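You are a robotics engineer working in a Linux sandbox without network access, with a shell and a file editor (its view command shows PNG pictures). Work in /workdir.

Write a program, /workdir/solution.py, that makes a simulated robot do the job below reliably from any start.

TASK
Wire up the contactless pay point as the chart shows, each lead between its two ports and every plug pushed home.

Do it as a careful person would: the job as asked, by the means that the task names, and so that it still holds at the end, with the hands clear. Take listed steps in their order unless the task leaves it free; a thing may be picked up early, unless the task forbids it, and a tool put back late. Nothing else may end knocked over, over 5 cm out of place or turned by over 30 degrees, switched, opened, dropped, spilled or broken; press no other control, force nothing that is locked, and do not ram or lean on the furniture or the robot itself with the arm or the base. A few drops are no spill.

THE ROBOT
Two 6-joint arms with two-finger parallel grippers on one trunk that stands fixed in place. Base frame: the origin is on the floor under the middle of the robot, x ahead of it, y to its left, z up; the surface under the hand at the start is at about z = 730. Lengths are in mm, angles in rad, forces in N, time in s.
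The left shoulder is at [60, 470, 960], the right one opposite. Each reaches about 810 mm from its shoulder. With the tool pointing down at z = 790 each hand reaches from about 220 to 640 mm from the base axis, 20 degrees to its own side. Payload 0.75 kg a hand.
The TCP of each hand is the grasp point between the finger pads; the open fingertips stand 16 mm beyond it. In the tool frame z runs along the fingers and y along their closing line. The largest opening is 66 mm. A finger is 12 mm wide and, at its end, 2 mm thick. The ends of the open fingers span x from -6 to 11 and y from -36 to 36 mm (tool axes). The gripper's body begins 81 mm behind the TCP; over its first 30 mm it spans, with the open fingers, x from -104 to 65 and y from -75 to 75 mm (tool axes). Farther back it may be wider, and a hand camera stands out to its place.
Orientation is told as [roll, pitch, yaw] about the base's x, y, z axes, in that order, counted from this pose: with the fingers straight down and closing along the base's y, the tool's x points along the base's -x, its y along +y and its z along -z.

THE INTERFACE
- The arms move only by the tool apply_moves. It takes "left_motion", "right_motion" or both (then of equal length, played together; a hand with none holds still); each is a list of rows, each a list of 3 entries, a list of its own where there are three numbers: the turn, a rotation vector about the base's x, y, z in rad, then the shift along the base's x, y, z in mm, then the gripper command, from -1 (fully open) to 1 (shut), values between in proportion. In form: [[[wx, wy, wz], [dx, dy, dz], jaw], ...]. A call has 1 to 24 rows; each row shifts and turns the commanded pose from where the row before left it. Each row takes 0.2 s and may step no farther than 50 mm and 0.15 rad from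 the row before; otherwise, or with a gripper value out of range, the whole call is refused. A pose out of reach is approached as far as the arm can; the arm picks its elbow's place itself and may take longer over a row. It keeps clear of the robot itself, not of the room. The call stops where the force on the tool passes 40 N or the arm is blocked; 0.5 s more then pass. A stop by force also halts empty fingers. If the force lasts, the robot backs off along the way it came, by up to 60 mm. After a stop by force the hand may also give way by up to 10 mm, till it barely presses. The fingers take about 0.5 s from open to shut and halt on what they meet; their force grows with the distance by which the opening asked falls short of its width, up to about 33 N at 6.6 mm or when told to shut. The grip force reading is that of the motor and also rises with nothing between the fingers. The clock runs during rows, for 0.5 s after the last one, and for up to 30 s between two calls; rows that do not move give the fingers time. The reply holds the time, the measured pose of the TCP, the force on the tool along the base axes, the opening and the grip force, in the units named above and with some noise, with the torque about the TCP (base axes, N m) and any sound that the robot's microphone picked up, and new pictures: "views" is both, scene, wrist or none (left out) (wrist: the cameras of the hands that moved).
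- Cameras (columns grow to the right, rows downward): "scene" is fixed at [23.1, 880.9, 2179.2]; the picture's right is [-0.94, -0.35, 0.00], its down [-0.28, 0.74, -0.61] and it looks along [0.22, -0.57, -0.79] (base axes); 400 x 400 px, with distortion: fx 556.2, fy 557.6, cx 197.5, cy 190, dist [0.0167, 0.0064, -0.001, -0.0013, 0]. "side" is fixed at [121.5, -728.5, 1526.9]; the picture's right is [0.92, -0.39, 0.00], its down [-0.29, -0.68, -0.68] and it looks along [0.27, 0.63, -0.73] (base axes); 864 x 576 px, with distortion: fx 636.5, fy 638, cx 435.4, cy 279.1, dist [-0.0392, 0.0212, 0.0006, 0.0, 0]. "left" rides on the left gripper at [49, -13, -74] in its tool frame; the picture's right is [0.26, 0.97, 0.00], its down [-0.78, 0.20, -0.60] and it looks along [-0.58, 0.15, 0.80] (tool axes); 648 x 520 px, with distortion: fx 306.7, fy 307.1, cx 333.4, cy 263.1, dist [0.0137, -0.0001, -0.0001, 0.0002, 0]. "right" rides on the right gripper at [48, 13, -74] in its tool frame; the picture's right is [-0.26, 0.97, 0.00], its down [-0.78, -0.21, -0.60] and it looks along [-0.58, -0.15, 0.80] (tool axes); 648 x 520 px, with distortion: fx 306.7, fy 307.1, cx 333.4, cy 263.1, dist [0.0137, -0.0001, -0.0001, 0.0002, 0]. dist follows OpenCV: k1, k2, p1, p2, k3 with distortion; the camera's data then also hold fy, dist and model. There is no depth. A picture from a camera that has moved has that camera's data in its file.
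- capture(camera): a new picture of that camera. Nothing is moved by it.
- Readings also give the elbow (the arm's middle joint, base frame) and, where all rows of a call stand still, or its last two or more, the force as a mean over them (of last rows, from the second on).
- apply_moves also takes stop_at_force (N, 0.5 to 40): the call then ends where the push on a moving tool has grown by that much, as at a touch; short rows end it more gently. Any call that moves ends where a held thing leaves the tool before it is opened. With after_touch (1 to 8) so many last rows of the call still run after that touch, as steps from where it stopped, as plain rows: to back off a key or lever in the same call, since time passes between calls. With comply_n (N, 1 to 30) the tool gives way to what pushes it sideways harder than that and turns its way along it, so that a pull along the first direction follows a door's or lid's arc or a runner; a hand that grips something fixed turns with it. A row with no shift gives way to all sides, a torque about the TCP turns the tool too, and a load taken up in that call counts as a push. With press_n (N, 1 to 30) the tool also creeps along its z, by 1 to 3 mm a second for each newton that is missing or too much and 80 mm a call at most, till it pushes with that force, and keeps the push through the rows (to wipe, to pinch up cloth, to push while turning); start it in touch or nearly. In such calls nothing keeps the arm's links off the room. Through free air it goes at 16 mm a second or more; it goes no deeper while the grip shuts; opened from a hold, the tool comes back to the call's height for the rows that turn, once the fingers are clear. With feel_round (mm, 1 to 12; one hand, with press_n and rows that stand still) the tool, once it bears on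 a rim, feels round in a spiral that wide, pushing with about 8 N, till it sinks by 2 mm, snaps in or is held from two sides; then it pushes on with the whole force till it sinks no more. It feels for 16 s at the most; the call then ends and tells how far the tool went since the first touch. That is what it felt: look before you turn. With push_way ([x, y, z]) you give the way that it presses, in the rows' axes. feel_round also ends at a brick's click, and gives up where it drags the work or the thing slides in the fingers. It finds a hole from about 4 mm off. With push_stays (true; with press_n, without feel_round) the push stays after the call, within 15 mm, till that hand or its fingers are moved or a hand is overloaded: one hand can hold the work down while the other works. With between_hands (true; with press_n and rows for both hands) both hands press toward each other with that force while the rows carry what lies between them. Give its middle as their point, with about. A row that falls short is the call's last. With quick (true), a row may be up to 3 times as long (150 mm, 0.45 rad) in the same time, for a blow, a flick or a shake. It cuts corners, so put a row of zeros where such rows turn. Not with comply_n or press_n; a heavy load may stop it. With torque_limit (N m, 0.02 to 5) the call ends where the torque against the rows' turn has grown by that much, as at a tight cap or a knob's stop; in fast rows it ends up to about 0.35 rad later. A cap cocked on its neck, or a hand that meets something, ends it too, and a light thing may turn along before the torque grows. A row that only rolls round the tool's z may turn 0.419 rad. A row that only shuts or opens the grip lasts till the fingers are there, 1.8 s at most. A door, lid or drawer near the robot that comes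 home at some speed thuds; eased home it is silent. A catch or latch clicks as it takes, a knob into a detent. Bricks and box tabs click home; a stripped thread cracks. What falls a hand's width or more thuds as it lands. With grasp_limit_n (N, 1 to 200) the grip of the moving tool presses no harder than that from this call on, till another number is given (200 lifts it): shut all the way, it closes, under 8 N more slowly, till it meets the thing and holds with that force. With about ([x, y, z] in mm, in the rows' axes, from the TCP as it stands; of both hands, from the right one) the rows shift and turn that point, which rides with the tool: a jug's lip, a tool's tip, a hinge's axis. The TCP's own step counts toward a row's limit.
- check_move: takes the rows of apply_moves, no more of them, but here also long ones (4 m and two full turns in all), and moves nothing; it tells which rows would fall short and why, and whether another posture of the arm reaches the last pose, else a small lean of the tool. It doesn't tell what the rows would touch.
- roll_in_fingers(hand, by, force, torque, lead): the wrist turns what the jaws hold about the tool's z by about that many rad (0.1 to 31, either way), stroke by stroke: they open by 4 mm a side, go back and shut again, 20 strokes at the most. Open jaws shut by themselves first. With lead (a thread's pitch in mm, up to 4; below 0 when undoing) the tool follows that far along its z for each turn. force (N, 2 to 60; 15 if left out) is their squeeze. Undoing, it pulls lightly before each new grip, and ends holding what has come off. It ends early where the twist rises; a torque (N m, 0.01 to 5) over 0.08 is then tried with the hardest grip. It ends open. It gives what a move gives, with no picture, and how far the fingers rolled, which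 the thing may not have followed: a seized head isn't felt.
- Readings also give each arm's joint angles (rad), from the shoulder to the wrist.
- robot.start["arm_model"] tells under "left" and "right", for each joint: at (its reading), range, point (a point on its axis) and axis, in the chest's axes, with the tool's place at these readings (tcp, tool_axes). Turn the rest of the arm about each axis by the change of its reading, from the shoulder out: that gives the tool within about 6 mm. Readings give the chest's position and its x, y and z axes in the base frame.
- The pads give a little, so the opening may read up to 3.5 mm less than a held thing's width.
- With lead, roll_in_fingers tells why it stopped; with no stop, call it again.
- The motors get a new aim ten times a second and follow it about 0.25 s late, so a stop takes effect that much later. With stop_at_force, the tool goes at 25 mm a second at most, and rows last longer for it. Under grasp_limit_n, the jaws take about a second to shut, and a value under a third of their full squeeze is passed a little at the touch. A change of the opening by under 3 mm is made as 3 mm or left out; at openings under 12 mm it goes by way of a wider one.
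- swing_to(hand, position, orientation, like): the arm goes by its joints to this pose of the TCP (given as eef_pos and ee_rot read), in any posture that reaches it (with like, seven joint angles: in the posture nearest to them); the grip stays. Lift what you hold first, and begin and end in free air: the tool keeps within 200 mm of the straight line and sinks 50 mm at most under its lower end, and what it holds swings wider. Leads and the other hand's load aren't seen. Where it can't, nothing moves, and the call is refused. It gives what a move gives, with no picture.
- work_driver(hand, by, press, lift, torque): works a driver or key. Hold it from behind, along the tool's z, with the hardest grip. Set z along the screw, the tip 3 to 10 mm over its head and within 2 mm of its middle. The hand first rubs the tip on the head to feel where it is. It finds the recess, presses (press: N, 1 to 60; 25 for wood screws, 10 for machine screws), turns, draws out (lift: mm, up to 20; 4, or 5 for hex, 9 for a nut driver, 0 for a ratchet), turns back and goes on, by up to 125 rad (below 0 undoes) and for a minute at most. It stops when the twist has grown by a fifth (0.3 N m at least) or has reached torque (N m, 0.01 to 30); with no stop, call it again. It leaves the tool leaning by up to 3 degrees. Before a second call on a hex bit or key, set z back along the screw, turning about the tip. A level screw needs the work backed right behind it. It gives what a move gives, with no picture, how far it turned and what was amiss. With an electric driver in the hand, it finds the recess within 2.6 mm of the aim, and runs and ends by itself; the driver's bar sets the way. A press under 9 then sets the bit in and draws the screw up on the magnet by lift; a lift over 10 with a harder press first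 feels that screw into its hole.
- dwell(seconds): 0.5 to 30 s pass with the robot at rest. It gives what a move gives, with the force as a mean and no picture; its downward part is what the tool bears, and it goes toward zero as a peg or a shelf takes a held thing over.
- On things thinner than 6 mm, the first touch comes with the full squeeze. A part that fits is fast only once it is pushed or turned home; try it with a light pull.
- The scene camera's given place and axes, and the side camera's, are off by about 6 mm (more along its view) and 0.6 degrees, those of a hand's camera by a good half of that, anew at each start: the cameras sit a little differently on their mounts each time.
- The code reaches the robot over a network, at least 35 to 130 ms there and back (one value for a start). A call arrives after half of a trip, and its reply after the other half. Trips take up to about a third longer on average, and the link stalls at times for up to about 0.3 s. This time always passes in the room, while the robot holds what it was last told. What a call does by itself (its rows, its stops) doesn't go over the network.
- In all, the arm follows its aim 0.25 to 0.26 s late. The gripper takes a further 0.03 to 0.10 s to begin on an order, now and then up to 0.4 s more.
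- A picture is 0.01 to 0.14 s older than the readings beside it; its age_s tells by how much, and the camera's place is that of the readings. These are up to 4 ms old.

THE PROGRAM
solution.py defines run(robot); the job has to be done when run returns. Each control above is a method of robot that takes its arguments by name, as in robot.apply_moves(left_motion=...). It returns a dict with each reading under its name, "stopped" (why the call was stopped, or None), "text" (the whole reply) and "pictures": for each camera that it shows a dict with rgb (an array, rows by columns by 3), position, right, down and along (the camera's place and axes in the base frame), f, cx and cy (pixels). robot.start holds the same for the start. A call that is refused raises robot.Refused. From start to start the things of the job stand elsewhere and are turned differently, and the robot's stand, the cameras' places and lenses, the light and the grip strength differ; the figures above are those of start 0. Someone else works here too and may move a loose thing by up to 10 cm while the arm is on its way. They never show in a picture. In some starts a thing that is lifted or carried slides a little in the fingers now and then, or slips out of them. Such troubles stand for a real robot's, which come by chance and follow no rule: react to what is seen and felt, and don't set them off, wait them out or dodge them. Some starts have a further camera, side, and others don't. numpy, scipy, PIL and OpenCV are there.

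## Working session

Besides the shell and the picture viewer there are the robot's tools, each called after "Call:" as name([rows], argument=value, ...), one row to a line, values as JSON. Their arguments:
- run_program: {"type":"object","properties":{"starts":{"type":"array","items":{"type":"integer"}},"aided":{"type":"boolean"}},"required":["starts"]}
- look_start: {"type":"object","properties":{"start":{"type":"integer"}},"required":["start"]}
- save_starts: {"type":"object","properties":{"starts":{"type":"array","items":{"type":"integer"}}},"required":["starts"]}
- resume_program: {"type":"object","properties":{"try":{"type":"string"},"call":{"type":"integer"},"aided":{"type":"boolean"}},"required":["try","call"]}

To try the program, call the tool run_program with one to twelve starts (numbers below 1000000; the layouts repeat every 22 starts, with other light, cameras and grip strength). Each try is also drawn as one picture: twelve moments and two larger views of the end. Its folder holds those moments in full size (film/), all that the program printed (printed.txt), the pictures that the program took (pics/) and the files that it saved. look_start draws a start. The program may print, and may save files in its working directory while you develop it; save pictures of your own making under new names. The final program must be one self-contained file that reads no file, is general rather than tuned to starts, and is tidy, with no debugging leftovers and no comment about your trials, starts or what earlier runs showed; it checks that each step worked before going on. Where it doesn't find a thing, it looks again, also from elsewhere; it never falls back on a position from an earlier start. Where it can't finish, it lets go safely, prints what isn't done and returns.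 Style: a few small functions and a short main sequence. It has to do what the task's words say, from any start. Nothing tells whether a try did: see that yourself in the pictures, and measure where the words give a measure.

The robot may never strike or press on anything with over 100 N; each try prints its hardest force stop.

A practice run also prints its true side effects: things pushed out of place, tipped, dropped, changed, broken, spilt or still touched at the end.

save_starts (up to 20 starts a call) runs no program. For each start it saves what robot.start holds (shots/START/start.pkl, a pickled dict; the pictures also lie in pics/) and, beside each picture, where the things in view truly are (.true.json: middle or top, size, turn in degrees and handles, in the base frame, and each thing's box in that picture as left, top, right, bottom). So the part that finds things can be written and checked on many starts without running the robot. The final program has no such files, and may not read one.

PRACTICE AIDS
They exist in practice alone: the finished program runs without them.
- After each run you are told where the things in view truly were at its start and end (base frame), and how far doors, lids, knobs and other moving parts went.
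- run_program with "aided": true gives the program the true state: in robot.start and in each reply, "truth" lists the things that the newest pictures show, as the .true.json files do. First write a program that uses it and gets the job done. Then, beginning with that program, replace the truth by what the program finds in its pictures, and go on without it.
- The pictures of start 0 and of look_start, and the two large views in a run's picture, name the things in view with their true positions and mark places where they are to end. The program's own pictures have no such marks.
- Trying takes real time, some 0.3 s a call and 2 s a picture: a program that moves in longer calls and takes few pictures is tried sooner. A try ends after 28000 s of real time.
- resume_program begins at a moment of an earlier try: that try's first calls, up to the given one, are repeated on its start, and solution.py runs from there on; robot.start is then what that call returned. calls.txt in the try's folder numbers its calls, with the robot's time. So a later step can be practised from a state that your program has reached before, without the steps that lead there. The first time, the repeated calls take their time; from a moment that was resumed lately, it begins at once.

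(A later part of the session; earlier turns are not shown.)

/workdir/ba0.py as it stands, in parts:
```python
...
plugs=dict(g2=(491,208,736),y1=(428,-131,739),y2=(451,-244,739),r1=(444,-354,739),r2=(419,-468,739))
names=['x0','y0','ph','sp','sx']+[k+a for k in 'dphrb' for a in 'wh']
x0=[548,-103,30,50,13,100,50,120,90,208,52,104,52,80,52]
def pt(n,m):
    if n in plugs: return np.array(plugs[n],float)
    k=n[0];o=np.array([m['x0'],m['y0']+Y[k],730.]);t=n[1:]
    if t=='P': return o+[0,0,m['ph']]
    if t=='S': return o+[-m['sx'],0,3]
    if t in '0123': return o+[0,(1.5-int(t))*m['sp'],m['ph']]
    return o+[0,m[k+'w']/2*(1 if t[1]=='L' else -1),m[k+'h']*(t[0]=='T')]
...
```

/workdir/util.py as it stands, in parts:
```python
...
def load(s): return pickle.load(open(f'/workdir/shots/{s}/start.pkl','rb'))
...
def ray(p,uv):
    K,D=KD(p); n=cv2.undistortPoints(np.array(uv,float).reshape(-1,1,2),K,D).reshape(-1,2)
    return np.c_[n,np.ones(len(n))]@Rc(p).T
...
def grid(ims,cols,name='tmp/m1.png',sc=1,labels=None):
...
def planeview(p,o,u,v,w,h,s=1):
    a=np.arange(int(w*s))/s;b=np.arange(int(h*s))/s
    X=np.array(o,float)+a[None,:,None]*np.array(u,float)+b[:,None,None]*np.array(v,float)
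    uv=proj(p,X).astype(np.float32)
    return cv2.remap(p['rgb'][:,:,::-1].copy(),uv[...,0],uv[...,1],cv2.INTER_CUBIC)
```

Call:
run_program(starts=[22,2,17], aided=true)

```text
start 22: the program ran to its end; ended at 66 s after 46 calls; force stops 0; side effects: none; picture: runs/004_start22/film.png
truly, at the start (base frame, mm): green lead middle [362.0, 215.0, 732.0]; green plug middle [491.0, 208.0, 734.0], turned -120.0 degrees; green plug middle [435.0, 106.0, 735.0], turned -120.0 degrees; grey lead middle [316.0, 12.0, 732.0]; grey plug middle [445.0, 28.0, 735.0], turned -109.0 degrees; grey plug middle [408.0, -81.0, 735.0], turned -109.0 degrees; yellow lead middle [324.0, -211.0, 733.0]; yellow plug middle [428.0, -131.0, 736.0], turned -79.0 degrees; yellow plug middle [451.0, -245.0, 736.0], turned -79.0 degrees; red lead middle [317.0, -386.0, 733.0]; red plug middle [444.0, -354.0, 736.0], turned -102.0 degrees; red plug middle [419.0, -468.0, 736.0], turned -102.0 degrees; column middle [405.0, -585.0, 743.0], turned -90.0 degrees; bell foot middle [490.0, -625.0, 738.0], turned -90.0 degrees; sea disc middle [400.0, -665.0, 736.0], turned -90.0 degrees; wiring chart middle [791.0, -100.0, 903.0], turned -93.0 degrees
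truly, at the end (base frame, mm): green lead middle [362.0, 215.0, 732.0]; green plug middle [491.0, 208.0, 734.0], turned -120.0 degrees; green plug middle [435.0, 106.0, 735.0], turned -120.0 degrees; grey lead middle [316.0, 12.0, 732.0]; grey plug middle [445.0, 28.0, 735.0], turned -109.0 degrees; grey plug middle [408.0, -81.0, 735.0], turned -109.0 degrees; yellow lead middle [324.0, -211.0, 733.0]; yellow plug middle [428.0, -131.0, 736.0], turned -79.0 degrees; yellow plug middle [451.0, -245.0, 736.0], turned -79.0 degrees; red lead middle [317.0, -386.0, 733.0]; red plug middle [444.0, -354.0, 736.0], turned -102.0 degrees; red plug middle [419.0, -468.0, 736.0], turned -102.0 degrees; column middle [405.0, -585.0, 743.0], turned -90.0 degrees; bell foot middle [490.0, -625.0, 738.0], turned -90.0 degrees; sea disc middle [400.0, -665.0, 736.0], turned -90.0 degrees
got [430.6, -134.5, 800.7] [-0.014, -0.503, 0.002] F [-0.7, -1.9, 2.0] None t 39.9
right cmd [ 473 -131  800] [ 0.  -0.5  0. ] got [471.1, -136.1, 800.5] [-0.009, -0.505, 0.0] F [-4.3, -5.2, 1.9] None t 41.1
right cmd [ 493 -131  780] [ 0.  -0.5  0. ] got [489.7, -135.6, 780.8] [-0.014, -0.502, 0.009] F [-4.6, -5.0, 2.0] None t 42.2
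right cmd [ 433 -131  830] [ 0.  -0.5  0. ] got [429.3, -133.4, 822.2] [-0.024, -0.497, 0.018] F [5.6, 7.3, -4.4] None t 43.6
right cmd [ 393 -181  850] [ 0.  -0.4  0. ] got [390.0, -183.8, 844.9] [-0.016, -0.4, 0.007] F [5.2, 7.0, -2.9] None t 45.0
right cmd [ 433 -181  800] [ 0.   -0.5  -0.03] got [428.2, -185.2, 799.9] [-0.011, -0.501, -0.023] F [-5.2, -4.2, 3.1] None t 46.4
right cmd [ 473 -181  800] [ 0.  -0.5  0. ] got [471.0, -185.1, 800.4] [-0.009, -0.503, 0.0] F [-5.5, -5.3, 2.3] None t 47.5
right cmd [ 493 -181  780] [ 0.  -0.5  0. ] got [489.4, -185.7, 780.4] [-0.011, -0.501, 0.004] F [-4.6, -3.6, 4.0] None t 48.7
right cmd [ 433 -181  830] [ 0.  -0.5  0. ] got [430.4, -184.9, 824.3] [-0.019, -0.494, 0.01] F [5.5, 6.8, -3.7] None t 50.1
right cmd [ 393 -291  850] [ 0.  -0.2  0. ] got [391.5, -291.0, 847.9] [-0.005, -0.203, 0.002] F [5.7, 3.8, -4.1] None t 51.6
right cmd [ 433 -291  800] [ 0.    -0.25   0.091] got [429.3, -293.3, 802.2] [-0.003, -0.246, 0.091] F [-3.9, -2.3, 3.6] None t 53.2
right cmd [ 473 -291  800] [ 0.   -0.25  0.  ] got [469.9, -292.3, 801.2] [-0.002, -0.251, 0.002] F [-5.9, -2.8, 1.8] None t 54.3
right cmd [ 493 -291  780] [ 0.   -0.25  0.  ] got [488.1, -294.0, 781.2] [-0.009, -0.248, 0.0] F [-6.8, -2.6, 2.8] None t 55.5
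right cmd [ 433 -291  830] [ 0.   -0.25  0.  ] got [432.0, -292.3, 826.8] [-0.003, -0.248, 0.0] F [7.0, 2.1, -4.6] None t 56.9
right cmd [ 393 -415  850] [ 0.  -0.2  0. ] got [393.2, -416.3, 851.4] [0.0, -0.203, 0.003] F [6.6, 1.6, -3.6] None t 58.6
right cmd [ 433 -415  800] [ 0.    -0.25   0.173] got [427.8, -417.8, 800.7] [0.009, -0.244, 0.171] F [-6.3, -1.7, 1.9] None t 60.0
right cmd [ 473 -415  800] [ 0.   -0.25  0.  ] got [468.9, -416.5, 800.4] [0.002, -0.25, -0.003] F [-5.7, -2.4, 1.7] None t 61.4
right cmd [ 493 -415  780] [ 0.   -0.25  0.  ] got [487.2, -415.1, 780.0] [0.0, -0.243, 0.0] F [-6.2, -0.8, 2.9] None t 62.5
right cmd [ 433 -415  830] [ 0.   -0.25  0.  ] got [433.6, -418.1, 828.5] [0.002, -0.248, 0.0] F [6.8, 1.4, -4.3] None t 63.9
right cmd [ 380 -300  950] [ 0.  -0.2  0. ] got [377.1, -301.8, 946.2] [-0.011, -0.192, 0.007] F [-0.4, -1.4, -3.6] None t 65.9

start 2: the program ran to its end; ended at 66 s after 46 calls; force stops 0; side effects: none; picture: runs/004_start2/film.png
truly, at the start (base frame, mm): green lead middle [313.0, 405.0, 732.0]; green plug middle [438.0, 435.0, 734.0], turned -103.0 degrees; green plug middle [413.0, 322.0, 735.0], turned -103.0 degrees; grey lead middle [285.0, -7.0, 733.0]; grey plug middle [384.0, 78.0, 735.0], turned -76.0 degrees; grey plug middle [412.0, -34.0, 735.0], turned -76.0 degrees; yellow lead middle [361.0, -36.0, 733.0]; yellow plug middle [484.0, 12.0, 736.0], turned -95.0 degrees; yellow plug middle [474.0, -104.0, 736.0], turned -95.0 degrees; red lead middle [329.0, -266.0, 733.0]; red plug middle [445.0, -208.0, 736.0], turned -90.0 degrees; red plug middle [446.0, -324.0, 736.0], turned -90.0 degrees; column middle [405.0, -435.0, 743.0], turned -90.0 degrees
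truly, at the end (base frame, mm): green lead middle [313.0, 405.0, 732.0]; green plug middle [438.0, 435.0, 734.0], turned -103.0 degrees; green plug middle [413.0, 322.0, 735.0], turned -103.0 degrees; grey lead middle [285.0, -7.0, 733.0]; grey plug middle [384.0, 78.0, 735.0], turned -76.0 degrees; grey plug middle [412.0, -34.0, 735.0], turned -76.0 degrees; yellow lead middle [361.0, -36.0, 733.0]; yellow plug middle [484.0, 12.0, 736.0], turned -95.0 degrees; yellow plug middle [474.0, -104.0, 736.0], turned -95.0 degrees; red lead middle [329.0, -266.0, 733.0]; red plug middle [445.0, -208.0, 736.0], turned -90.0 degrees; red plug middle [446.0, -324.0, 736.0], turned -90.0 degrees; column middle [405.0, -435.0, 743.0], turned -90.0 degrees; bell foot middle [490.0, -475.0, 738.0], turned -90.0 degrees; sea disc middle [400.0, -515.0, 736.0], turned -90.0 degrees; boat hull middle [310.0, -572.0, 743.0], turned -90.0 degrees
0] [ 0.   -0.25  0.  ] got [488.3, 377.4, 779.5] [-0.009, -0.246, -0.003] F [-5.9, 1.2, 2.1] None t 38.6
left cmd [435 378 830] [ 0.   -0.25  0.  ] got [429.8, 378.1, 824.8] [-0.009, -0.239, 0.0] F [7.5, -1.2, -4.7] None t 40.0
left cmd [380 300 950] [ 0.  -0.2  0. ] got [375.8, 298.8, 943.6] [0.002, -0.187, 0.0] F [0.4, 0.4, -3.8] None t 41.8
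right cmd [ 330 -120  900] [ 0.  -0.5  0. ] got [327.8, -121.2, 901.3] [0.002, -0.499, 0.005] F [-2.7, -5.9, 0.2] None t 43.7
right cmd [395 -33 850] [ 0.   -0.52  0.  ] got [391.5, -36.2, 849.1] [0.005, -0.52, 0.009] F [-4.8, -7.8, 0.8] None t 45.3
right cmd [435 -33 800] [ 0.   -0.65 -0.  ] got [430.3, -36.2, 799.3] [-0.005, -0.646, 0.012] F [-4.1, -7.4, 3.8] None t 46.6
right cmd [475 -33 800] [ 0.   -0.65  0.  ] got [473.7, -37.6, 798.8] [0.002, -0.648, 0.003] F [-4.9, -8.3, 3.2] None t 47.8
right cmd [495 -33 780] [ 0.   -0.65  0.  ] got [491.8, -36.1, 778.6] [-0.002, -0.651, 0.009] F [-5.6, -8.8, 4.0] None t 49.0
right cmd [435 -33 830] [ 0.   -0.65  0.  ] got [432.5, -34.3, 817.8] [-0.016, -0.641, 0.026] F [5.0, 8.4, -4.5] None t 50.4
right cmd [ 395 -143  850] [ 0.  -0.4  0. ] got [393.9, -144.9, 843.7] [-0.01, -0.395, 0.007] F [5.8, 7.1, -4.0] None t 52.0
right cmd [ 435 -143  800] [ 0.    -0.5    0.091] got [432.2, -145.2, 803.8] [0.002, -0.497, 0.096] F [-4.1, -4.3, 2.8] None t 53.4
right cmd [ 475 -143  800] [ 0.  -0.5  0. ] got [472.8, -144.8, 801.9] [0.007, -0.499, 0.005] F [-5.7, -4.7, 2.9] None t 54.6
right cmd [ 495 -143  780] [ 0.  -0.5  0. ] got [491.3, -146.5, 781.2] [0.003, -0.499, 0.002] F [-5.1, -5.0, 2.4] None t 55.8
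right cmd [ 435 -143  830] [ 0.  -0.5  0. ] got [432.4, -144.5, 822.4] [-0.011, -0.489, 0.012] F [3.4, 4.2, -4.8] None t 57.2
right cmd [ 395 -267  850] [ 0.  -0.2  0. ] got [393.0, -266.5, 847.7] [0.002, -0.194, 0.003] F [5.7, 4.5, -3.3] None t 59.0
right cmd [ 435 -267  800] [ 0.    -0.25   0.173] got [429.0, -267.6, 803.1] [0.009, -0.244, 0.175] F [-5.3, -2.1, 2.4] None t 60.4
right cmd [ 475 -267  800] [ 0.   -0.25  0.  ] got [470.5, -268.2, 803.4] [0.007, -0.252, 0.011] F [-6.7, -2.7, 1.4] None t 61.8
right cmd [ 495 -267  780] [ 0.   -0.25  0.  ] got [489.9, -267.6, 783.2] [0.009, -0.246, 0.002] F [-3.1, -2.3, 2.5] None t 62.9
right cmd [ 435 -267  830] [ 0.   -0.25  0.  ] got [432.5, -265.8, 826.5] [0.005, -0.241, 0.005] F [6.1, 4.3, -4.2] None t 64.3
right cmd [ 380 -300  950] [ 0.  -0.2  0. ] got [379.0, -298.3, 950.2] [0.003, -0.19, 0.007] F [3.0, 2.1, -2.4] None t 66.1

start 17: the program ran to its end; ended at 65 s after 46 calls; force stops 0; side effects: none; picture: runs/004_start17/film.png
truly, at the start (base frame, mm): green lead middle [251.0, 228.0, 732.0]; green plug middle [329.0, 331.0, 734.0], turned -64.0 degrees; green plug middle [381.0, 227.0, 735.0], turned -64.0 degrees; grey lead middle [274.0, -53.0, 733.0]; grey plug middle [364.0, 46.0, 735.0], turned -71.0 degrees; grey plug middle [401.0, -65.0, 735.0], turned -68.0 degrees; yellow lead middle [314.0, -90.0, 733.0]; yellow plug middle [420.0, -13.0, 736.0], turned -80.0 degrees; yellow plug middle [441.0, -127.0, 736.0], turned -79.0 degrees; red lead middle [250.0, -310.0, 733.0]; red plug middle [363.0, -243.0, 736.0], turned -86.0 degrees; red plug middle [371.0, -359.0, 736.0], turned -86.0 degrees; wiring chart middle [747.0, 72.0, 903.0], turned -94.0 degrees
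truly, at the end (base frame, mm): green lead middle [251.0, 228.0, 732.0]; green plug middle [329.0, 331.0, 734.0], turned -64.0 degrees; green plug middle [381.0, 227.0, 735.0], turned -64.0 degrees; grey lead middle [274.0, -53.0, 733.0]; grey plug middle [364.0, 46.0, 735.0], turned -71.0 degrees; grey plug middle [401.0, -65.0, 735.0], turned -68.0 degrees; yellow lead middle [314.0, -90.0, 733.0]; yellow plug middle [420.0, -13.0, 736.0], turned -80.0 degrees; yellow plug middle [441.0, -127.0, 736.0], turned -79.0 degrees; red lead middle [250.0, -310.0, 733.0]; red plug middle [363.0, -243.0, 736.0], turned -86.0 degrees; red plug middle [371.0, -359.0, 736.0], turned -86.0 degrees; column middle [355.0, -485.0, 743.0], turned -90.0 degrees; bell foot middle [440.0, -525.0, 738.0], turned -90.0 degrees; sea disc middle [350.0, -565.0, 736.0], turned -90.0 degrees; round tier middle [440.0, -630.0, 739.0], turned -90.0 degrees
  -0.65 -0.  ] got [368.3, -36.4, 799.2] [-0.007, -0.651, 0.012] F [-3.4, -7.4, 3.0] None t 39.4
right cmd [410 -30 800] [ 0.   -0.65  0.  ] got [408.0, -37.9, 798.6] [-0.003, -0.653, 0.007] F [-3.6, -7.1, 3.8] None t 40.5
right cmd [430 -30 780] [ 0.   -0.65  0.  ] got [427.3, -34.8, 779.2] [-0.009, -0.653, 0.003] F [-4.2, -7.4, 2.9] None t 41.7
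right cmd [370 -30 830] [ 0.   -0.65  0.  ] got [366.8, -31.2, 817.4] [-0.025, -0.646, 0.028] F [4.2, 9.2, -4.9] None t 43.1
right cmd [330 -80 850] [ 0.   -0.52  0.  ] got [325.7, -83.9, 842.2] [-0.017, -0.522, 0.016] F [3.2, 8.2, -3.0] None t 44.5
right cmd [370 -80 800] [ 0.   -0.65 -0.  ] got [366.8, -87.2, 801.7] [-0.007, -0.651, 0.007] F [-3.1, -6.9, 3.2] None t 45.8
right cmd [410 -80 800] [ 0.   -0.65  0.  ] got [406.7, -86.0, 803.0] [-0.004, -0.653, 0.002] F [-3.7, -5.9, 2.5] None t 47.0
right cmd [430 -80 780] [ 0.   -0.65  0.  ] got [427.4, -85.7, 782.6] [-0.005, -0.653, 0.002] F [-4.2, -5.0, 3.0] None t 48.2
right cmd [370 -80 830] [ 0.   -0.65  0.  ] got [369.7, -84.9, 822.3] [-0.017, -0.646, 0.023] F [3.3, 7.4, -5.0] None t 49.5
right cmd [ 330 -190  850] [ 0.  -0.4  0. ] got [328.0, -194.4, 848.2] [-0.012, -0.4, 0.003] F [3.5, 6.6, -2.9] None t 51.1
right cmd [ 370 -190  800] [ 0.    -0.5    0.091] got [367.8, -192.1, 806.0] [0.01, -0.51, 0.091] F [-0.1, 0.0, 2.4] None t 52.5
right cmd [ 410 -190  800] [ 0.  -0.5  0. ] got [404.5, -196.1, 802.6] [0.005, -0.502, 0.004] F [-4.1, -4.8, 2.4] None t 53.7
right cmd [ 430 -190  780] [ 0.  -0.5  0. ] got [424.4, -195.8, 782.7] [0.002, -0.497, 0.009] F [-3.6, -4.2, 3.7] None t 54.9
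right cmd [ 370 -190  830] [ 0.  -0.5  0. ] got [368.6, -194.0, 829.4] [0.0, -0.496, 0.007] F [4.2, 5.2, -4.7] None t 56.2
right cmd [ 330 -314  850] [ 0.  -0.2  0. ] got [327.8, -316.9, 852.6] [0.003, -0.204, 0.005] F [4.9, 3.9, -2.4] None t 58.0
right cmd [ 370 -314  800] [ 0.    -0.25   0.173] got [363.1, -318.7, 804.8] [0.009, -0.242, 0.171] F [-5.3, -2.5, 2.1] None t 59.4
right cmd [ 410 -314  800] [ 0.   -0.25  0.  ] got [403.1, -317.8, 805.7] [0.01, -0.249, 0.007] F [-5.7, -3.0, 1.7] None t 60.7
right cmd [ 430 -314  780] [ 0.   -0.25  0.  ] got [421.2, -316.4, 784.5] [0.005, -0.243, 0.003] F [-4.4, -2.0, 3.6] None t 61.9
right cmd [ 370 -314  830] [ 0.   -0.25  0.  ] got [368.4, -315.1, 828.4] [0.002, -0.243, 0.003] F [5.6, 3.0, -4.6] None t 63.3
right cmd [ 380 -300  950] [ 0.  -0.2  0. ] got [375.5, -301.8, 944.8] [-0.002, -0.185, 0.003] F [-1.1, -0.5, -4.1] None t 65.1
```

```bash
cd /workdir; ls runs
```

```text
003_start0
004_start17
004_start2
004_start22
```

```bash
cd /workdir; sed -i "s/names=\['x0','y0','ph','sp','sx'\]/names=['x0','y0','zp','sp','sx']/; s/m\['ph'\]\]/m['zp']]/g" ba0.py; python3 ba0.py | head -4
python3 - <<'E'
from util import *
m,C=pickle.load(open('tmp/ba0.pkl','rb'))
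# top faces from overhead side cameras
ims=[]
for s,x0,y0 in ((14,545,-107),(6,545,48),(3,545,-109)):
    p=load(s)['pictures']['side']
    ims.append(planeview(p,[x0+140,y0+410,730+62],[0,-1,0],[-1,0,0],790,180,2.4))
grid(ims,1,'tmp/m2.png')
E
```

```text
{'x0': 543.0, 'y0': -105.9, 'zp': 34.6, 'sp': 50.2, 'sx': 13.9, 'dw': 98.0, 'dh': 59.1, 'pw': 116.2, 'ph': 103.6, 'hw': 207.8, 'hh': 52.0, 'rw': 106.4, 'rh': 61.5, 'bw': 83.8, 'bh': 65.8} 8.421767589359746 0.9448462187672817
2 [-0.1 -0.6 -3.5] [-3.4 -5.1  1.3]
3 [ 1.1  2.6 -3.2] [-10.3  -6.3   1.1]
6 [-0.4 -1.1 -3.5] [-3.  -4.6  0.3]
```

View /workdir/tmp/m2.png

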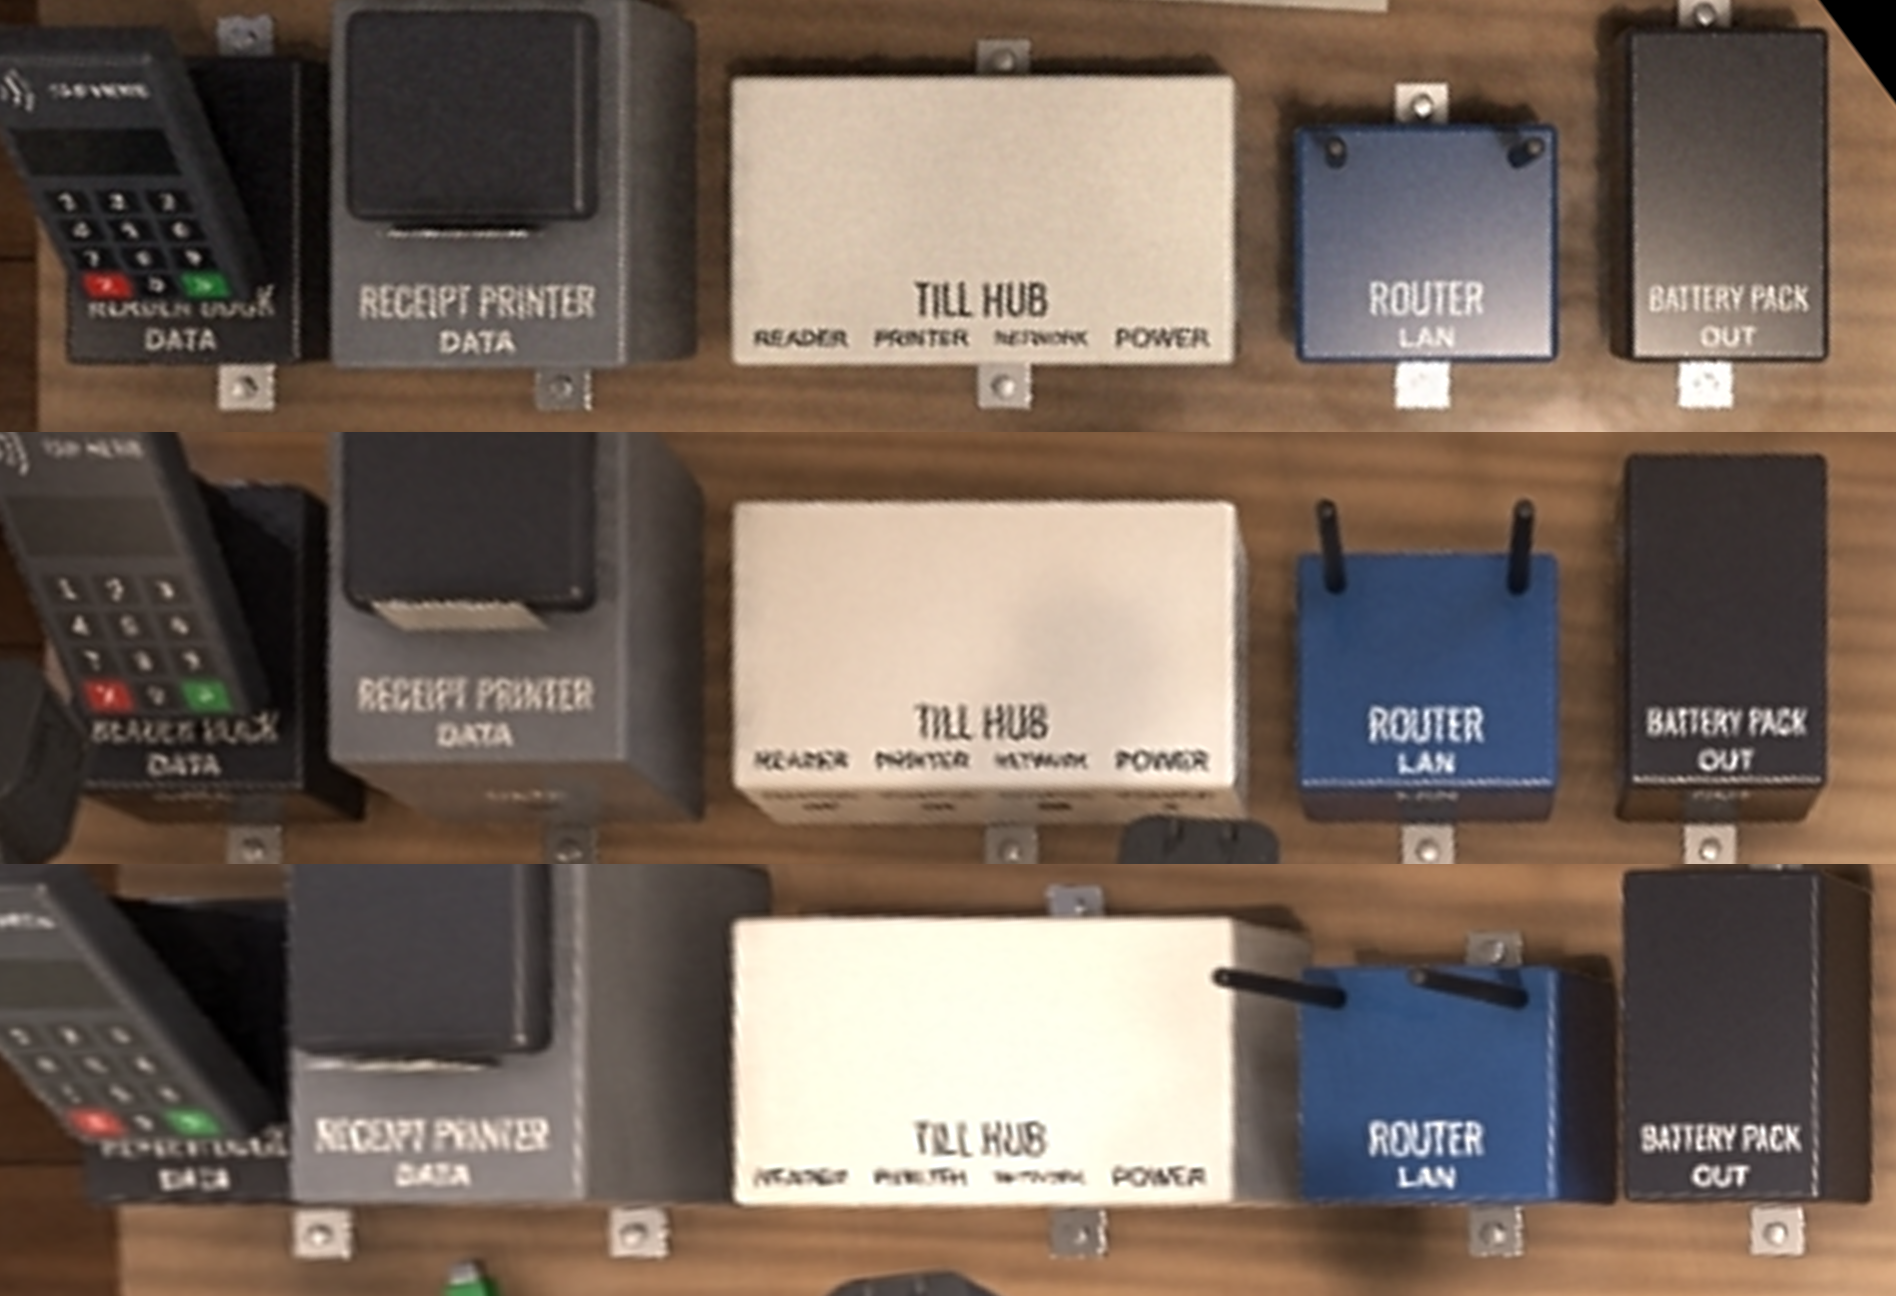

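```bash
cd /workdir; cat > vis.py <<'E'
import numpy as np,cv2
from PIL import Image,ImageDraw,ImageFont
from scipy.optimize import least_squares
from scipy.spatial.transform import Rotation as Rot
from scipy import ndimage as ndi

class View:
    def __init__(s,pic):
        s.rgb=pic['rgb']; s.gray=cv2.cvtColor(s.rgb,cv2.COLOR_RGB2GRAY).astype(np.float32)
        s.f=np.array([pic['f'],pic.get('fy',pic['f'])]);s.c=np.array([pic['cx'],pic['cy']]);s.k=pic.get('dist',[0]*5)
        s.R0=Rot.from_matrix(np.array([pic['right'],pic['down'],pic['along']]).T).as_matrix();s.p0=np.array(pic['position'],float)
        s.R,s.p=s.R0,s.p0
    def pixels(s,Y):
        n=Y[...,:2]/np.maximum(Y[...,2:],1e-3); r=np.minimum((n*n).sum(-1,keepdims=True),4)
        return n*(1+s.k[0]*r+s.k[1]*r*r)*s.f+s.c
    def project(s,X): return s.pixels((np.asarray(X)-s.p)@s.R)
    def rays(s,uv):
        d=(np.asarray(uv,float)-s.c)/s.f;n=d
        for _ in range(4):
            r=(n*n).sum(-1,keepdims=True);n=d/(1+s.k[0]*r+s.k[1]*r*r)
        return np.concatenate([n,np.ones(n.shape[:-1]+(1,))],-1)@s.R.T

DEV=dict(dock=(336,100,128,60),printer=(195,120,160,104),hub=(0,208,120,62),router=(-185,108,98,62),battery=(-309,84,138,66))
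PORT_Z=35
RES=6
WIDTH=dict(A=722,B=722,C=722,D=722,E=667,H=722,I=278,K=722,L=611,N=722,O=778,P=667,R=722,T=611,U=722,W=944,Y=667);WIDTH[' ']=278
def lettering(text,w,h):
    font=ImageFont.load_default(100); out=[]
    for ch in text:
        cell=np.zeros((100,WIDTH[ch]//7),np.float32)
        if ch!=' ':
            im=Image.new('L',(160,160));ImageDraw.Draw(im).text((20,10),ch,255,font,stroke_width=3)
            side=3 if ch in 'AWTY' else 8
            cell[:,side:-side]=cv2.resize(np.float32(im.crop(im.getbbox()))/255,(cell.shape[1]-2*side,100))
        out.append(cell)
    ink=np.hstack(out);cols=np.flatnonzero(ink.any(0))
    return cv2.resize(ink[:,cols[0]:cols[-1]+1],(round(w*RES),round(h*RES)),interpolation=cv2.INTER_AREA)
def opening(w,h,dark):
    y,x=(np.mgrid[:round((h+2)*RES),:round((w+2)*RES)]+.5)/RES
    x,y=abs(x-x.mean()),abs(y-y.mean())
    d=np.hypot(x,y)-w/2 if w==h else np.maximum(x-w/2,y-h/2)
    inside=lambda e:np.clip((e-d)*RES+.5,0,1)
    return (dark*inside(0.95)-(dark+.5)*inside(0) if dark else -inside(0.2)).astype(np.float32)
class Mark:
    def __init__(s,name,centre,down,ink,margin):
        s.name=name;s.centre=np.array(centre,float);s.down=np.array(down,float)
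        s.ink=np.pad(ink,round(margin*RES));s.size=np.array(s.ink.shape[::-1])/RES
    def corners(s):
        return s.centre+np.array([[-1,-1],[1,-1],[1,1],[-1,1]])*s.size/2@np.array([[0,-1,0],s.down])
# text, device, y, place, w,h
FRONT=[('DATA','dock',0,51.5,33.8,9),('DATA','printer',0,51.5,33.8,9),('READER','hub',75,51.7,40,7),('PRINTER','hub',25,51.7,40,6.6),('NETWORK','hub',-25,51.7,40,5.6),('POWER','hub',-75,51.7,40,7.6),('LAN','router',0,52.2,25.8,9.6),('OUT','battery',0,52,27,9.8)]
TOP=[('DATA','dock',0,10,30,9),('DATA','printer',0,10,30,9),('READER','hub',75,10,39,7),('PRINTER','hub',25,10,39,6.5),('NETWORK','hub',-25,10,39,5.6),('POWER','hub',-75,10,39,7.5),('LAN','router',0,10,23,9),('OUT','battery',0,10,23,9),
('RECEIPT PRINTER','printer',0,26,94,13),('TILL HUB','hub',0,26,55,14),('ROUTER','router',0,26,47,14),('BATTERY PACK','battery',0,26,66,11)]
HOLE=[(9.3,3.7,.7),(12.9,5.4,.5),(12.9,5.4,0),(12.9,5.4,0),(12.9,9.4,0),(6.4,6.4,0),(12.9,9.4,.6),(6.4,6.4,.7)]
def build():
    M=[]
    for tab,top in((FRONT,0),(TOP,1)):
        for text,dev,y,a,w,h in tab:
            ink=lettering(text,w,h)*(-1 if dev=='hub' else 1);y+=DEV[dev][0]
            n=2 if w>30 else 1
            for k,part in enumerate(np.array_split(ink,n,1)):
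                yy=y+w/2-(k+.5)*w/n
                m=Mark(f"{'t' if top else 'f'}:{dev}:{text}:{k}/{n}",[a,yy,DEV[dev][3]] if top else [0,yy,a],[-1,0,0] if top else [0,0,-1],part,1.5)
                if n==2:
                    full=np.pad(ink,9);m.ink=full[:,:m.ink.shape[1]] if k==0 else full[:,-m.ink.shape[1]:]
                M.append(m)
    for (text,dev,y,*_),(w,h,d) in zip(FRONT,HOLE):
        M.append(Mark(f'p:{dev}:{text}',[0,DEV[dev][0]+y,PORT_Z],[0,0,-1],opening(w,h,d),2))
    return M
MARKS=build()
def match(v,m,reach,blur=.9):
    """correlation map of mark m round the place where v's pose expects it"""
    C=m.corners();ray=m.centre-v.p
    if (ray@v.R[:,2])<30 or abs(ray@np.cross([0,-1,0],m.down))<.22*np.linalg.norm(ray) or (m.down[0] and ray[2]>0): return None
    q=v.project(C);c=v.project(m.centre);H,W=v.gray.shape
    if not(-reach<c[0]<W+reach and -reach<c[1]<H+reach): return None
    lo=np.floor(q.min(0)).astype(int);w,h=np.ceil(q.max(0)).astype(int)-lo+1
    if min(w,h)<6 or max(w,h)>300: return None
    h0,w0=m.ink.shape;ss=3 if w<90 else 1
    T=cv2.getPerspectiveTransform(np.float32([[0,0],[w0,0],[w0,h0],[0,h0]])-.5,np.float32((q-lo+.5)*ss-.5))
    ink=cv2.GaussianBlur(m.ink,(0,0),max(.3,.4*w0/w/ss))
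    t=cv2.resize(cv2.warpPerspective(ink,T,(w*ss,h*ss),borderMode=cv2.BORDER_REPLICATE),(w,h),interpolation=cv2.INTER_AREA)
    t=cv2.GaussianBlur(t,(0,0),blur)
    mask=cv2.fillConvexPoly(np.zeros((h,w),np.float32),np.int32(np.round(q-lo)),1)
    x0,y0=np.maximum(lo-reach,0);x1,y1=np.minimum(lo+[w+reach,h+reach],[W,H])
    if x1-x0<w or y1-y0<h: return None
    win=v.gray[y0:y1,x0:x1];n=mask.sum();t=(t-(t*mask).sum()/n)*mask
    cc=lambda a,b:cv2.matchTemplate(a,b,cv2.TM_CCORR)
    win=win-win.mean();var=np.maximum(cc(win*win,mask)-cc(win,mask)**2/n,0)+n*4
    return cc(win,t)/np.sqrt(var*(t*t).sum()+1e-9),c+[x0,y0]-lo
def peak(mp):
    s,o=mp;y,x=np.unravel_index(s.argmax(),s.shape)
    if not(0<x<s.shape[1]-1 and 0<y<s.shape[0]-1): return None,0
    g=np.array([s[y,x+1]-s[y,x-1],s[y+1,x]-s[y-1,x]])/2;xy=(s[y+1,x+1]+s[y-1,x-1]-s[y-1,x+1]-s[y+1,x-1])/4
    Hs=np.array([[s[y,x+1]+s[y,x-1]-2*s[y,x],xy],[xy,s[y+1,x]+s[y-1,x]-2*s[y,x]]])
    if np.linalg.det(Hs)<=0: return None,0
    return o+[x,y]-np.clip(np.linalg.solve(Hs,g),-1,1),s[y,x]
def vote(v,turn,shift,rng=np.random.default_rng(0)):
    dist=max(np.hypot(v.p[0],v.p[2]-45),60);reach=int(min(2.5*v.f[0]*np.hypot(turn,shift/dist),130))
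    maps=[(m,mp) for m in MARKS if (mp:=match(v,m,reach,1.3))]
    if not maps: return 0
    X=np.array([m.centre for m,_ in maps]);sig=np.array([turn]*3+[shift]*3);E=np.zeros((1,6))
    for spread,grow in((1,9),(.35,7),(.15,5),(.06,3),(.03,1)):
        E=np.r_[E,E[rng.integers(len(E),size=6000)]+rng.normal(size=(6000,6))*sig*spread]
        uv=v.pixels((X-v.p-E[:,None,3:])@(Rot.from_rotvec(E[:,:3]).as_matrix()@v.R))
        sc=-.04*((E/sig)**2).sum(1)
        for k,(m,(s,o)) in enumerate(maps):
            s=cv2.dilate(np.clip(s-.35,0,1)**2*2.4,np.ones((grow,grow)));ij=np.round(uv[:,k]-o).astype(int)
            ok=(ij>=0).all(1)&(ij<s.shape[::-1]).all(1);sc[ok]+=s[ij[ok,1],ij[ok,0]]
        top=np.argsort(-sc)[:60];E=E[top]
    v.R,v.p=Rot.from_rotvec(E[0,:3]).as_matrix()@v.R,v.p+E[0,3:]
    return sc[top[0]]
def sightings(v,reach,least=.6):
    out=[]
    for m in MARKS:
        if mp:=match(v,m,reach):
            uv,s=peak(mp)
            if s>least: out.append((m,uv,s))
    return out
def locate(v,turn=.05,shift=10):
    R0,p0=v.R,v.p;sig=np.array([turn]*3+[shift]*3)
    vote(v,turn,shift)
    for reach in(7,4,3):
        S=sightings(v,reach)
        if len(S)<2: return []
        X=np.array([m.centre for m,_,_ in S]);uv=np.array([u for _,u,_ in S])
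        def res(e): return np.r_[((v.pixels((X-p0-e[3:])@(Rot.from_rotvec(e[:3]).as_matrix()@R0))-uv)/.5).ravel(),e/sig]
        e=least_squares(res,np.r_[Rot.from_matrix(v.R@R0.T).as_rotvec(),v.p-p0],loss='soft_l1',x_scale=sig).x
        v.R,v.p=Rot.from_rotvec(e[:3]).as_matrix()@R0,p0+e[3:]
    return [a for a in S if np.linalg.norm(v.project(a[0].centre)-a[1])<2.5]
E
cat > t1.py <<'E'
from util import *
from vis import *
import time
ROW={22:(543,-106,730),2:(545,42,730),17:(480,-5,730)}
out=[]
for s in ROW:
    L=pickle.load(open(f'runs/004_start{s}/log.pkl','rb'))
    for i,r in enumerate(L[1:],1):
        (h,p),=r['pictures'].items();v=View(p);v.p=v.p0-ROW[s];t=time.time()
        S=locate(v)
        e=np.r_[np.degrees(Rot.from_matrix(v.R@v.R0.T).as_rotvec()),v.p+ROW[s]-v.p0]
        rms=np.sqrt(np.mean([np.sum((v.project(m.centre)-u)**2) for m,u,_ in S])) if S else 0
        if s==22: print(s,i,h[0],len(S),round(rms,2),np.round(e,1),round(time.time()-t,1))
        out.append((s,i,h,v.R,v.p,[(m.name,u,sc) for m,u,sc in S]))
pickle.dump(out,open('tmp/loc1.pkl','wb'))
E
python3 t1.py
```

```text
22 1 l 3 0.2 [ 0.  -1.6 -3.1 -1.1 -2.6  4.5] 0.1
22 2 r 11 0.25 [-2.3 -0.9  2.  11.8 -5.1 -8.3] 0.3
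22 3 l 10 0.55 [-0.5 -1.4 -3.1 -3.8 -8.8 -1.8] 0.2
22 4 l 5 0.46 [-1.  -1.1 -4.9 -1.5 -0.7 -2.1] 0.2
22 5 l 3 0.62 [-0.9 -0.5 -3.2 -6.3 -9.9 -1.8] 0.1
22 6 l 4 0.67 [-0.3 -1.3 -4.3 -6.  -6.9 -3.1] 0.1
22 7 l 4 1.02 [-0.3 -1.5 -4.3 -5.8 -7.  -3.6] 0.1
22 8 l 3 0.61 [-0.7 -0.8 -3.3 -5.7 -9.3 -1.6] 0.2
22 9 l 3 0.18 [ 0.1 -1.  -2.8 -3.5 -4.3  5.7] 0.1
22 10 l 4 0.55 [-0.7 -2.6 -2.8 -4.4 -4.4 -3. ] 0.1
22 11 l 4 0.58 [-0.6 -3.3 -3.  -3.3 -2.8 -3.7] 0.1
22 12 l 4 0.67 [-0.5 -4.  -2.9 -3.2 -3.3 -5.3] 0.1
22 13 l 3 0.16 [ 0.2 -0.7 -2.8 -3.9 -5.1  6. ] 0.1
22 14 l 3 0.37 [ 0.7 -2.  -2.5  1.2 -0.6  3.1] 0.1
22 15 r 18 1.49 [-2.5  1.7  1.5 26.  -1.6  8.6] 0.3
22 16 r 10 0.4 [-2.4 -0.2  1.2 17.  -2.  -0.8] 0.2
22 17 r 6 0.12 [-2.3 -1.2  1.2 15.1 -1.6 -3. ] 0.1
22 18 r 7 0.13 [-2.4 -2.   1.3 13.5 -2.6 -6. ] 0.1
22 19 r 5 0.22 [-2.6 -2.7  1.  13.9 -2.  -7.7] 0.1
22 20 r 7 0.32 [-2.4  0.2  1.4 17.1 -2.5  0.9] 0.2
22 21 r 14 1.23 [-1.6  3.3  0.2 23.6  1.5 10.8] 0.2
22 22 r 9 0.17 [-2.3 -1.5  1.7 14.8 -2.8 -3.7] 0.1
22 23 r 5 0.15 [-2.4 -1.7  1.7 14.  -3.  -5. ] 0.1
22 24 r 3 1.09 [-2.2 -2.8  2.8  9.9 -4.6 -6.6] 0.1
22 25 r 10 0.26 [-2.4 -2.7  1.5 13.4 -2.2 -7.6] 0.2
22 26 r 11 1.23 [-2.4  3.2  1.2 22.4 -0.5  8.1] 0.2
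22 27 r 8 0.13 [-2.2 -1.   2.4 13.6 -4.8 -5.4] 0.2
22 28 r 8 0.13 [-2.5 -1.5  1.7 12.9 -2.9 -7.4] 0.2
22 29 r 3 0.45 [-2.2 -2.5  2.5  9.  -4.4 -8.7] 0.1
22 30 r 10 1.27 [-2.5  4.1  1.6 22.6 -1.9  9.5] 0.2
22 31 r 11 0.25 [-2.7 -1.3  1.5 12.8 -1.2 -8.1] 0.2
22 32 r 5 0.14 [-2.3 -0.5  1.7 15.1 -2.5 -3.9] 0.1
22 33 r 4 0.1 [-2.6 -0.8  1.4 14.  -1.7 -6.3] 0.2
22 34 r 2 0.02 [-2.4 -0.1  2.3 13.3 -3.4 -4.5] 0.1
22 35 r 7 0.22 [-2.4 -2.1  2.1 11.9 -3.8 -9.2] 0.2
22 36 r 9 0.49 [-2.1 -0.5  2.3 10.2 -3.5 -9.8] 0.2
22 37 r 5 0.13 [-1.5  0.6  3.1  9.  -4.8 -4.7] 0.1
22 38 r 5 0.17 [-1.5  0.7  3.   9.9 -4.8 -5.3] 0.1
22 39 r 4 0.22 [-1.   0.5  3.3  9.  -5.4 -5.9] 0.1
22 40 r 6 0.13 [-1.8  0.5  3.  10.2 -5.1 -5.7] 0.1
22 41 r 4 0.15 [-1.5  1.2  1.5  7.4  2.3 -3.2] 0.1
22 42 r 5 0.15 [-1.6  1.   1.5  7.5  5.1 -5.4] 0.1
22 43 r 5 0.23 [-1.6  0.9  1.5  8.5  2.5 -5.6] 0.1
22 44 r 4 0.14 [-1.6  0.6  1.2  8.7  2.5 -6.8] 0.1
22 45 r 4 0.19 [-1.6  1.2  1.6  8.1  2.4 -4.3] 0.1
22 46 r 9 0.26 [ -2.5  -0.3   1.6  10.8  -1.8 -10. ] 0.2
```

```bash
cd /workdir; cat > t2.py <<'E'
from util import *
from vis import *
from scipy.sparse import lil_matrix
ROW={22:(543,-106,730),2:(545,42,730),17:(480,-5,730)}
LG={s:pickle.load(open(f'runs/004_start{s}/log.pkl','rb')) for s in ROW}
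D=[d for d in pickle.load(open('tmp/loc1.pkl','rb')) if len(d[5])>=4]
names=[m.name for m in MARKS];X0=np.array([m.centre for m in MARKS]);devs=list(DEV)
di=np.array([devs.index(n.split(':')[1]) for n in names]);top=np.array([n[0]=='t' for n in names]);port=np.array([n[0]=='p' for n in names])
V=[]
for s,i,h,R,p,S in D:
    v=View(LG[s][i]['pictures'][h]);v.R,v.p=R,p;v.idx=np.array([names.index(a[0]) for a in S]);v.uv=np.array([a[1] for a in S]);v.pr=v.p0-ROW[s];V.append(v)
nm=len(names);NP=nm*2+10
def model(x):
    X=X0.copy();d=x[:nm*2].reshape(nm,2)
    X[:,1]+=d[:,0]+x[nm*2:nm*2+5][di];X[top,0]+=d[top,1];X[~top,2]+=d[~top,1];X[top,2]+=x[nm*2+5:nm*2+10][di][top];return X
def f(x):
    X=model(x);r=[x[:nm*2]/np.repeat(np.where(port,.02,1.5),2),x[nm*2:NP]/[3,3,.01,3,3,3,3,3,3,3]]
    for j,v in enumerate(V):
        e=x[NP+6*j:][:6];R=Rot.from_rotvec(e[:3]).as_matrix()@v.R
        r+=[((v.pixels((X[v.idx]-v.p-e[3:])@R)-v.uv)/.25).ravel(),Rot.from_matrix(R@v.R0.T).as_rotvec()/.05,(v.p+e[3:]-v.pr)/15]
    return np.concatenate(r)
n=NP+6*len(V);x=np.zeros(n);J=lil_matrix((len(f(x)),n));J[:NP,:NP]=np.eye(NP);k=NP
for j,v in enumerate(V):
    for a in v.idx:
        J[k:k+2,2*a:2*a+2]=1;J[k:k+2,nm*2:NP]=1;J[k:k+2,NP+6*j:NP+6*j+6]=1;k+=2
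    J[k:k+6,NP+6*j:NP+6*j+6]=1;k+=6
from scipy.optimize._numdiff import approx_derivative,group_columns
g=group_columns(J)
for it in range(15):
    r=f(x);w=1/np.sqrt(1+(r/1.5)**2);A=approx_derivative(f,x,'2-point',abs_step=1e-5,sparsity=(J,g)).toarray()*w[:,None]
    x-=np.linalg.solve(A.T@A+1e-6*np.eye(n),A.T@(r*w))
X=model(x);print('dev y',np.round(x[nm*2:nm*2+5],2),'top z',np.round(x[nm*2+5:NP],2), np.median(abs(r)))
cnt=np.bincount(np.concatenate([v.idx for v in V]),minlength=nm)
for a in range(nm):
    if not port[a]: print(names[a],cnt[a],np.round(x[2*a:2*a+2],2),end=' | ')
for j,v in enumerate(V):
    e=x[NP+6*j:][:6];v.R=Rot.from_rotvec(e[:3]).as_matrix()@v.R;v.p=v.p+e[3:]
def avg(o,u,w_,W,H,res,maxd):
    a=(np.arange(int(W*res))+.5)/res;b=(np.arange(int(H*res))+.5)/res
    P=np.array(o,float)+a[None,:,None]*np.array(u,float)+b[:,None,None]*np.array(w_,float);c=P.reshape(-1,3).mean(0);st=[]
    for v in V:
        d=np.linalg.norm(c-v.p)
        if len(v.idx)<5 or d>maxd or abs((c-v.p)@np.cross(u,w_))/d<.4: continue
        uv=v.project(P).astype(np.float32);im=cv2.remap(v.rgb.astype(np.float32),uv[...,0],uv[...,1],cv2.INTER_CUBIC,borderValue=(np.nan,)*3);st.append(im)
    return np.nan_to_num(np.nanpercentile(st,60,axis=0)).clip(0,255).astype(np.uint8)[:,:,::-1] if st else np.zeros(P.shape,np.uint8)
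dy=dict(zip(devs,x[nm*2:nm*2+5]));ims=[]
for text,dev,y,z,w,h in FRONT:
    im=avg([0,DEV[dev][0]+dy[dev]+y+24,60],[0,-1,0],[0,0,-1],48,34,10,260).copy()
    cv2.rectangle(im,(int(240-w*5),int((60-z-h/2)*10)),(int(240+w*5),int((60-z+h/2)*10)),(0,255,0));cv2.drawMarker(im,(240,250),(0,255,0));ims.append(im)
for text,dev,y,a,w,h in TOP[:0]: pass
grid(ims,4)
pickle.dump([(v.R,v.p) for v in V],open('tmp/ba1.pkl','wb'))
E
python3 t2.py 2>&1 | grep -v -i warn
```

```text
dev y [-1.73 -0.24  0.   -0.18 -1.45] top z [-0.83  0.22  3.44 -0.68 -0.64] 0.154752535286093
f:dock:DATA:0/2 15 [-1.03  0.09] | f:dock:DATA:1/2 16 [0.02 0.14] | f:printer:DATA:0/2 18 [-1.02  0.23] | f:printer:DATA:1/2 15 [0.04 0.32] | f:hub:READER:0/2 24 [0.07 0.03] | f:hub:READER:1/2 25 [-0.03  0.08] | f:hub:PRINTER:0/2 33 [0.09 0.06] | f:hub:PRINTER:1/2 30 [0.04 0.11] | f:hub:NETWORK:0/2 28 [0.15 0.05] | f:hub:NETWORK:1/2 28 [0.14 0.05] | f:hub:POWER:0/2 26 [0.11 0.07] | f:hub:POWER:1/2 26 [0.04 0.09] | f:router:LAN:0/1 23 [ 0.25 -0.4 ] | f:battery:OUT:0/1 29 [-0.12 -0.14] | t:dock:DATA:0/1 13 [-0.23  0.85] | t:printer:DATA:0/1 9 [-0.32  0.06] | t:hub:READER:0/2 2 [-0.29  0.32] | t:hub:READER:1/2 1 [-0.16  0.31] | t:hub:PRINTER:0/2 3 [-0.19  0.21] | t:hub:PRINTER:1/2 4 [0.28 0.36] | t:hub:NETWORK:0/2 3 [0.03 0.35] | t:hub:NETWORK:1/2 3 [0.44 0.21] | t:hub:POWER:0/2 3 [0.11 0.28] | t:hub:POWER:1/2 2 [0.54 0.46] | t:router:LAN:0/1 21 [0.17 0.97] | t:battery:OUT:0/1 25 [0.1  1.03] | t:printer:RECEIPT PRINTER:0/2 7 [0.49 0.37] | t:printer:RECEIPT PRINTER:1/2 7 [0.23 0.2 ] | t:hub:TILL HUB:0/2 8 [0.32 1.06] | t:hub:TILL HUB:1/2 11 [0.76 1.08] | t:router:ROUTER:0/2 22 [-0.19  1.21] | t:router:ROUTER:1/2 23 [-0.21  1.22] | t:battery:BATTERY PACK:0/2 24 [0.02 1.04] | t:battery:BATTERY PACK:1/2 24 [0.31 1.23] | 
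```

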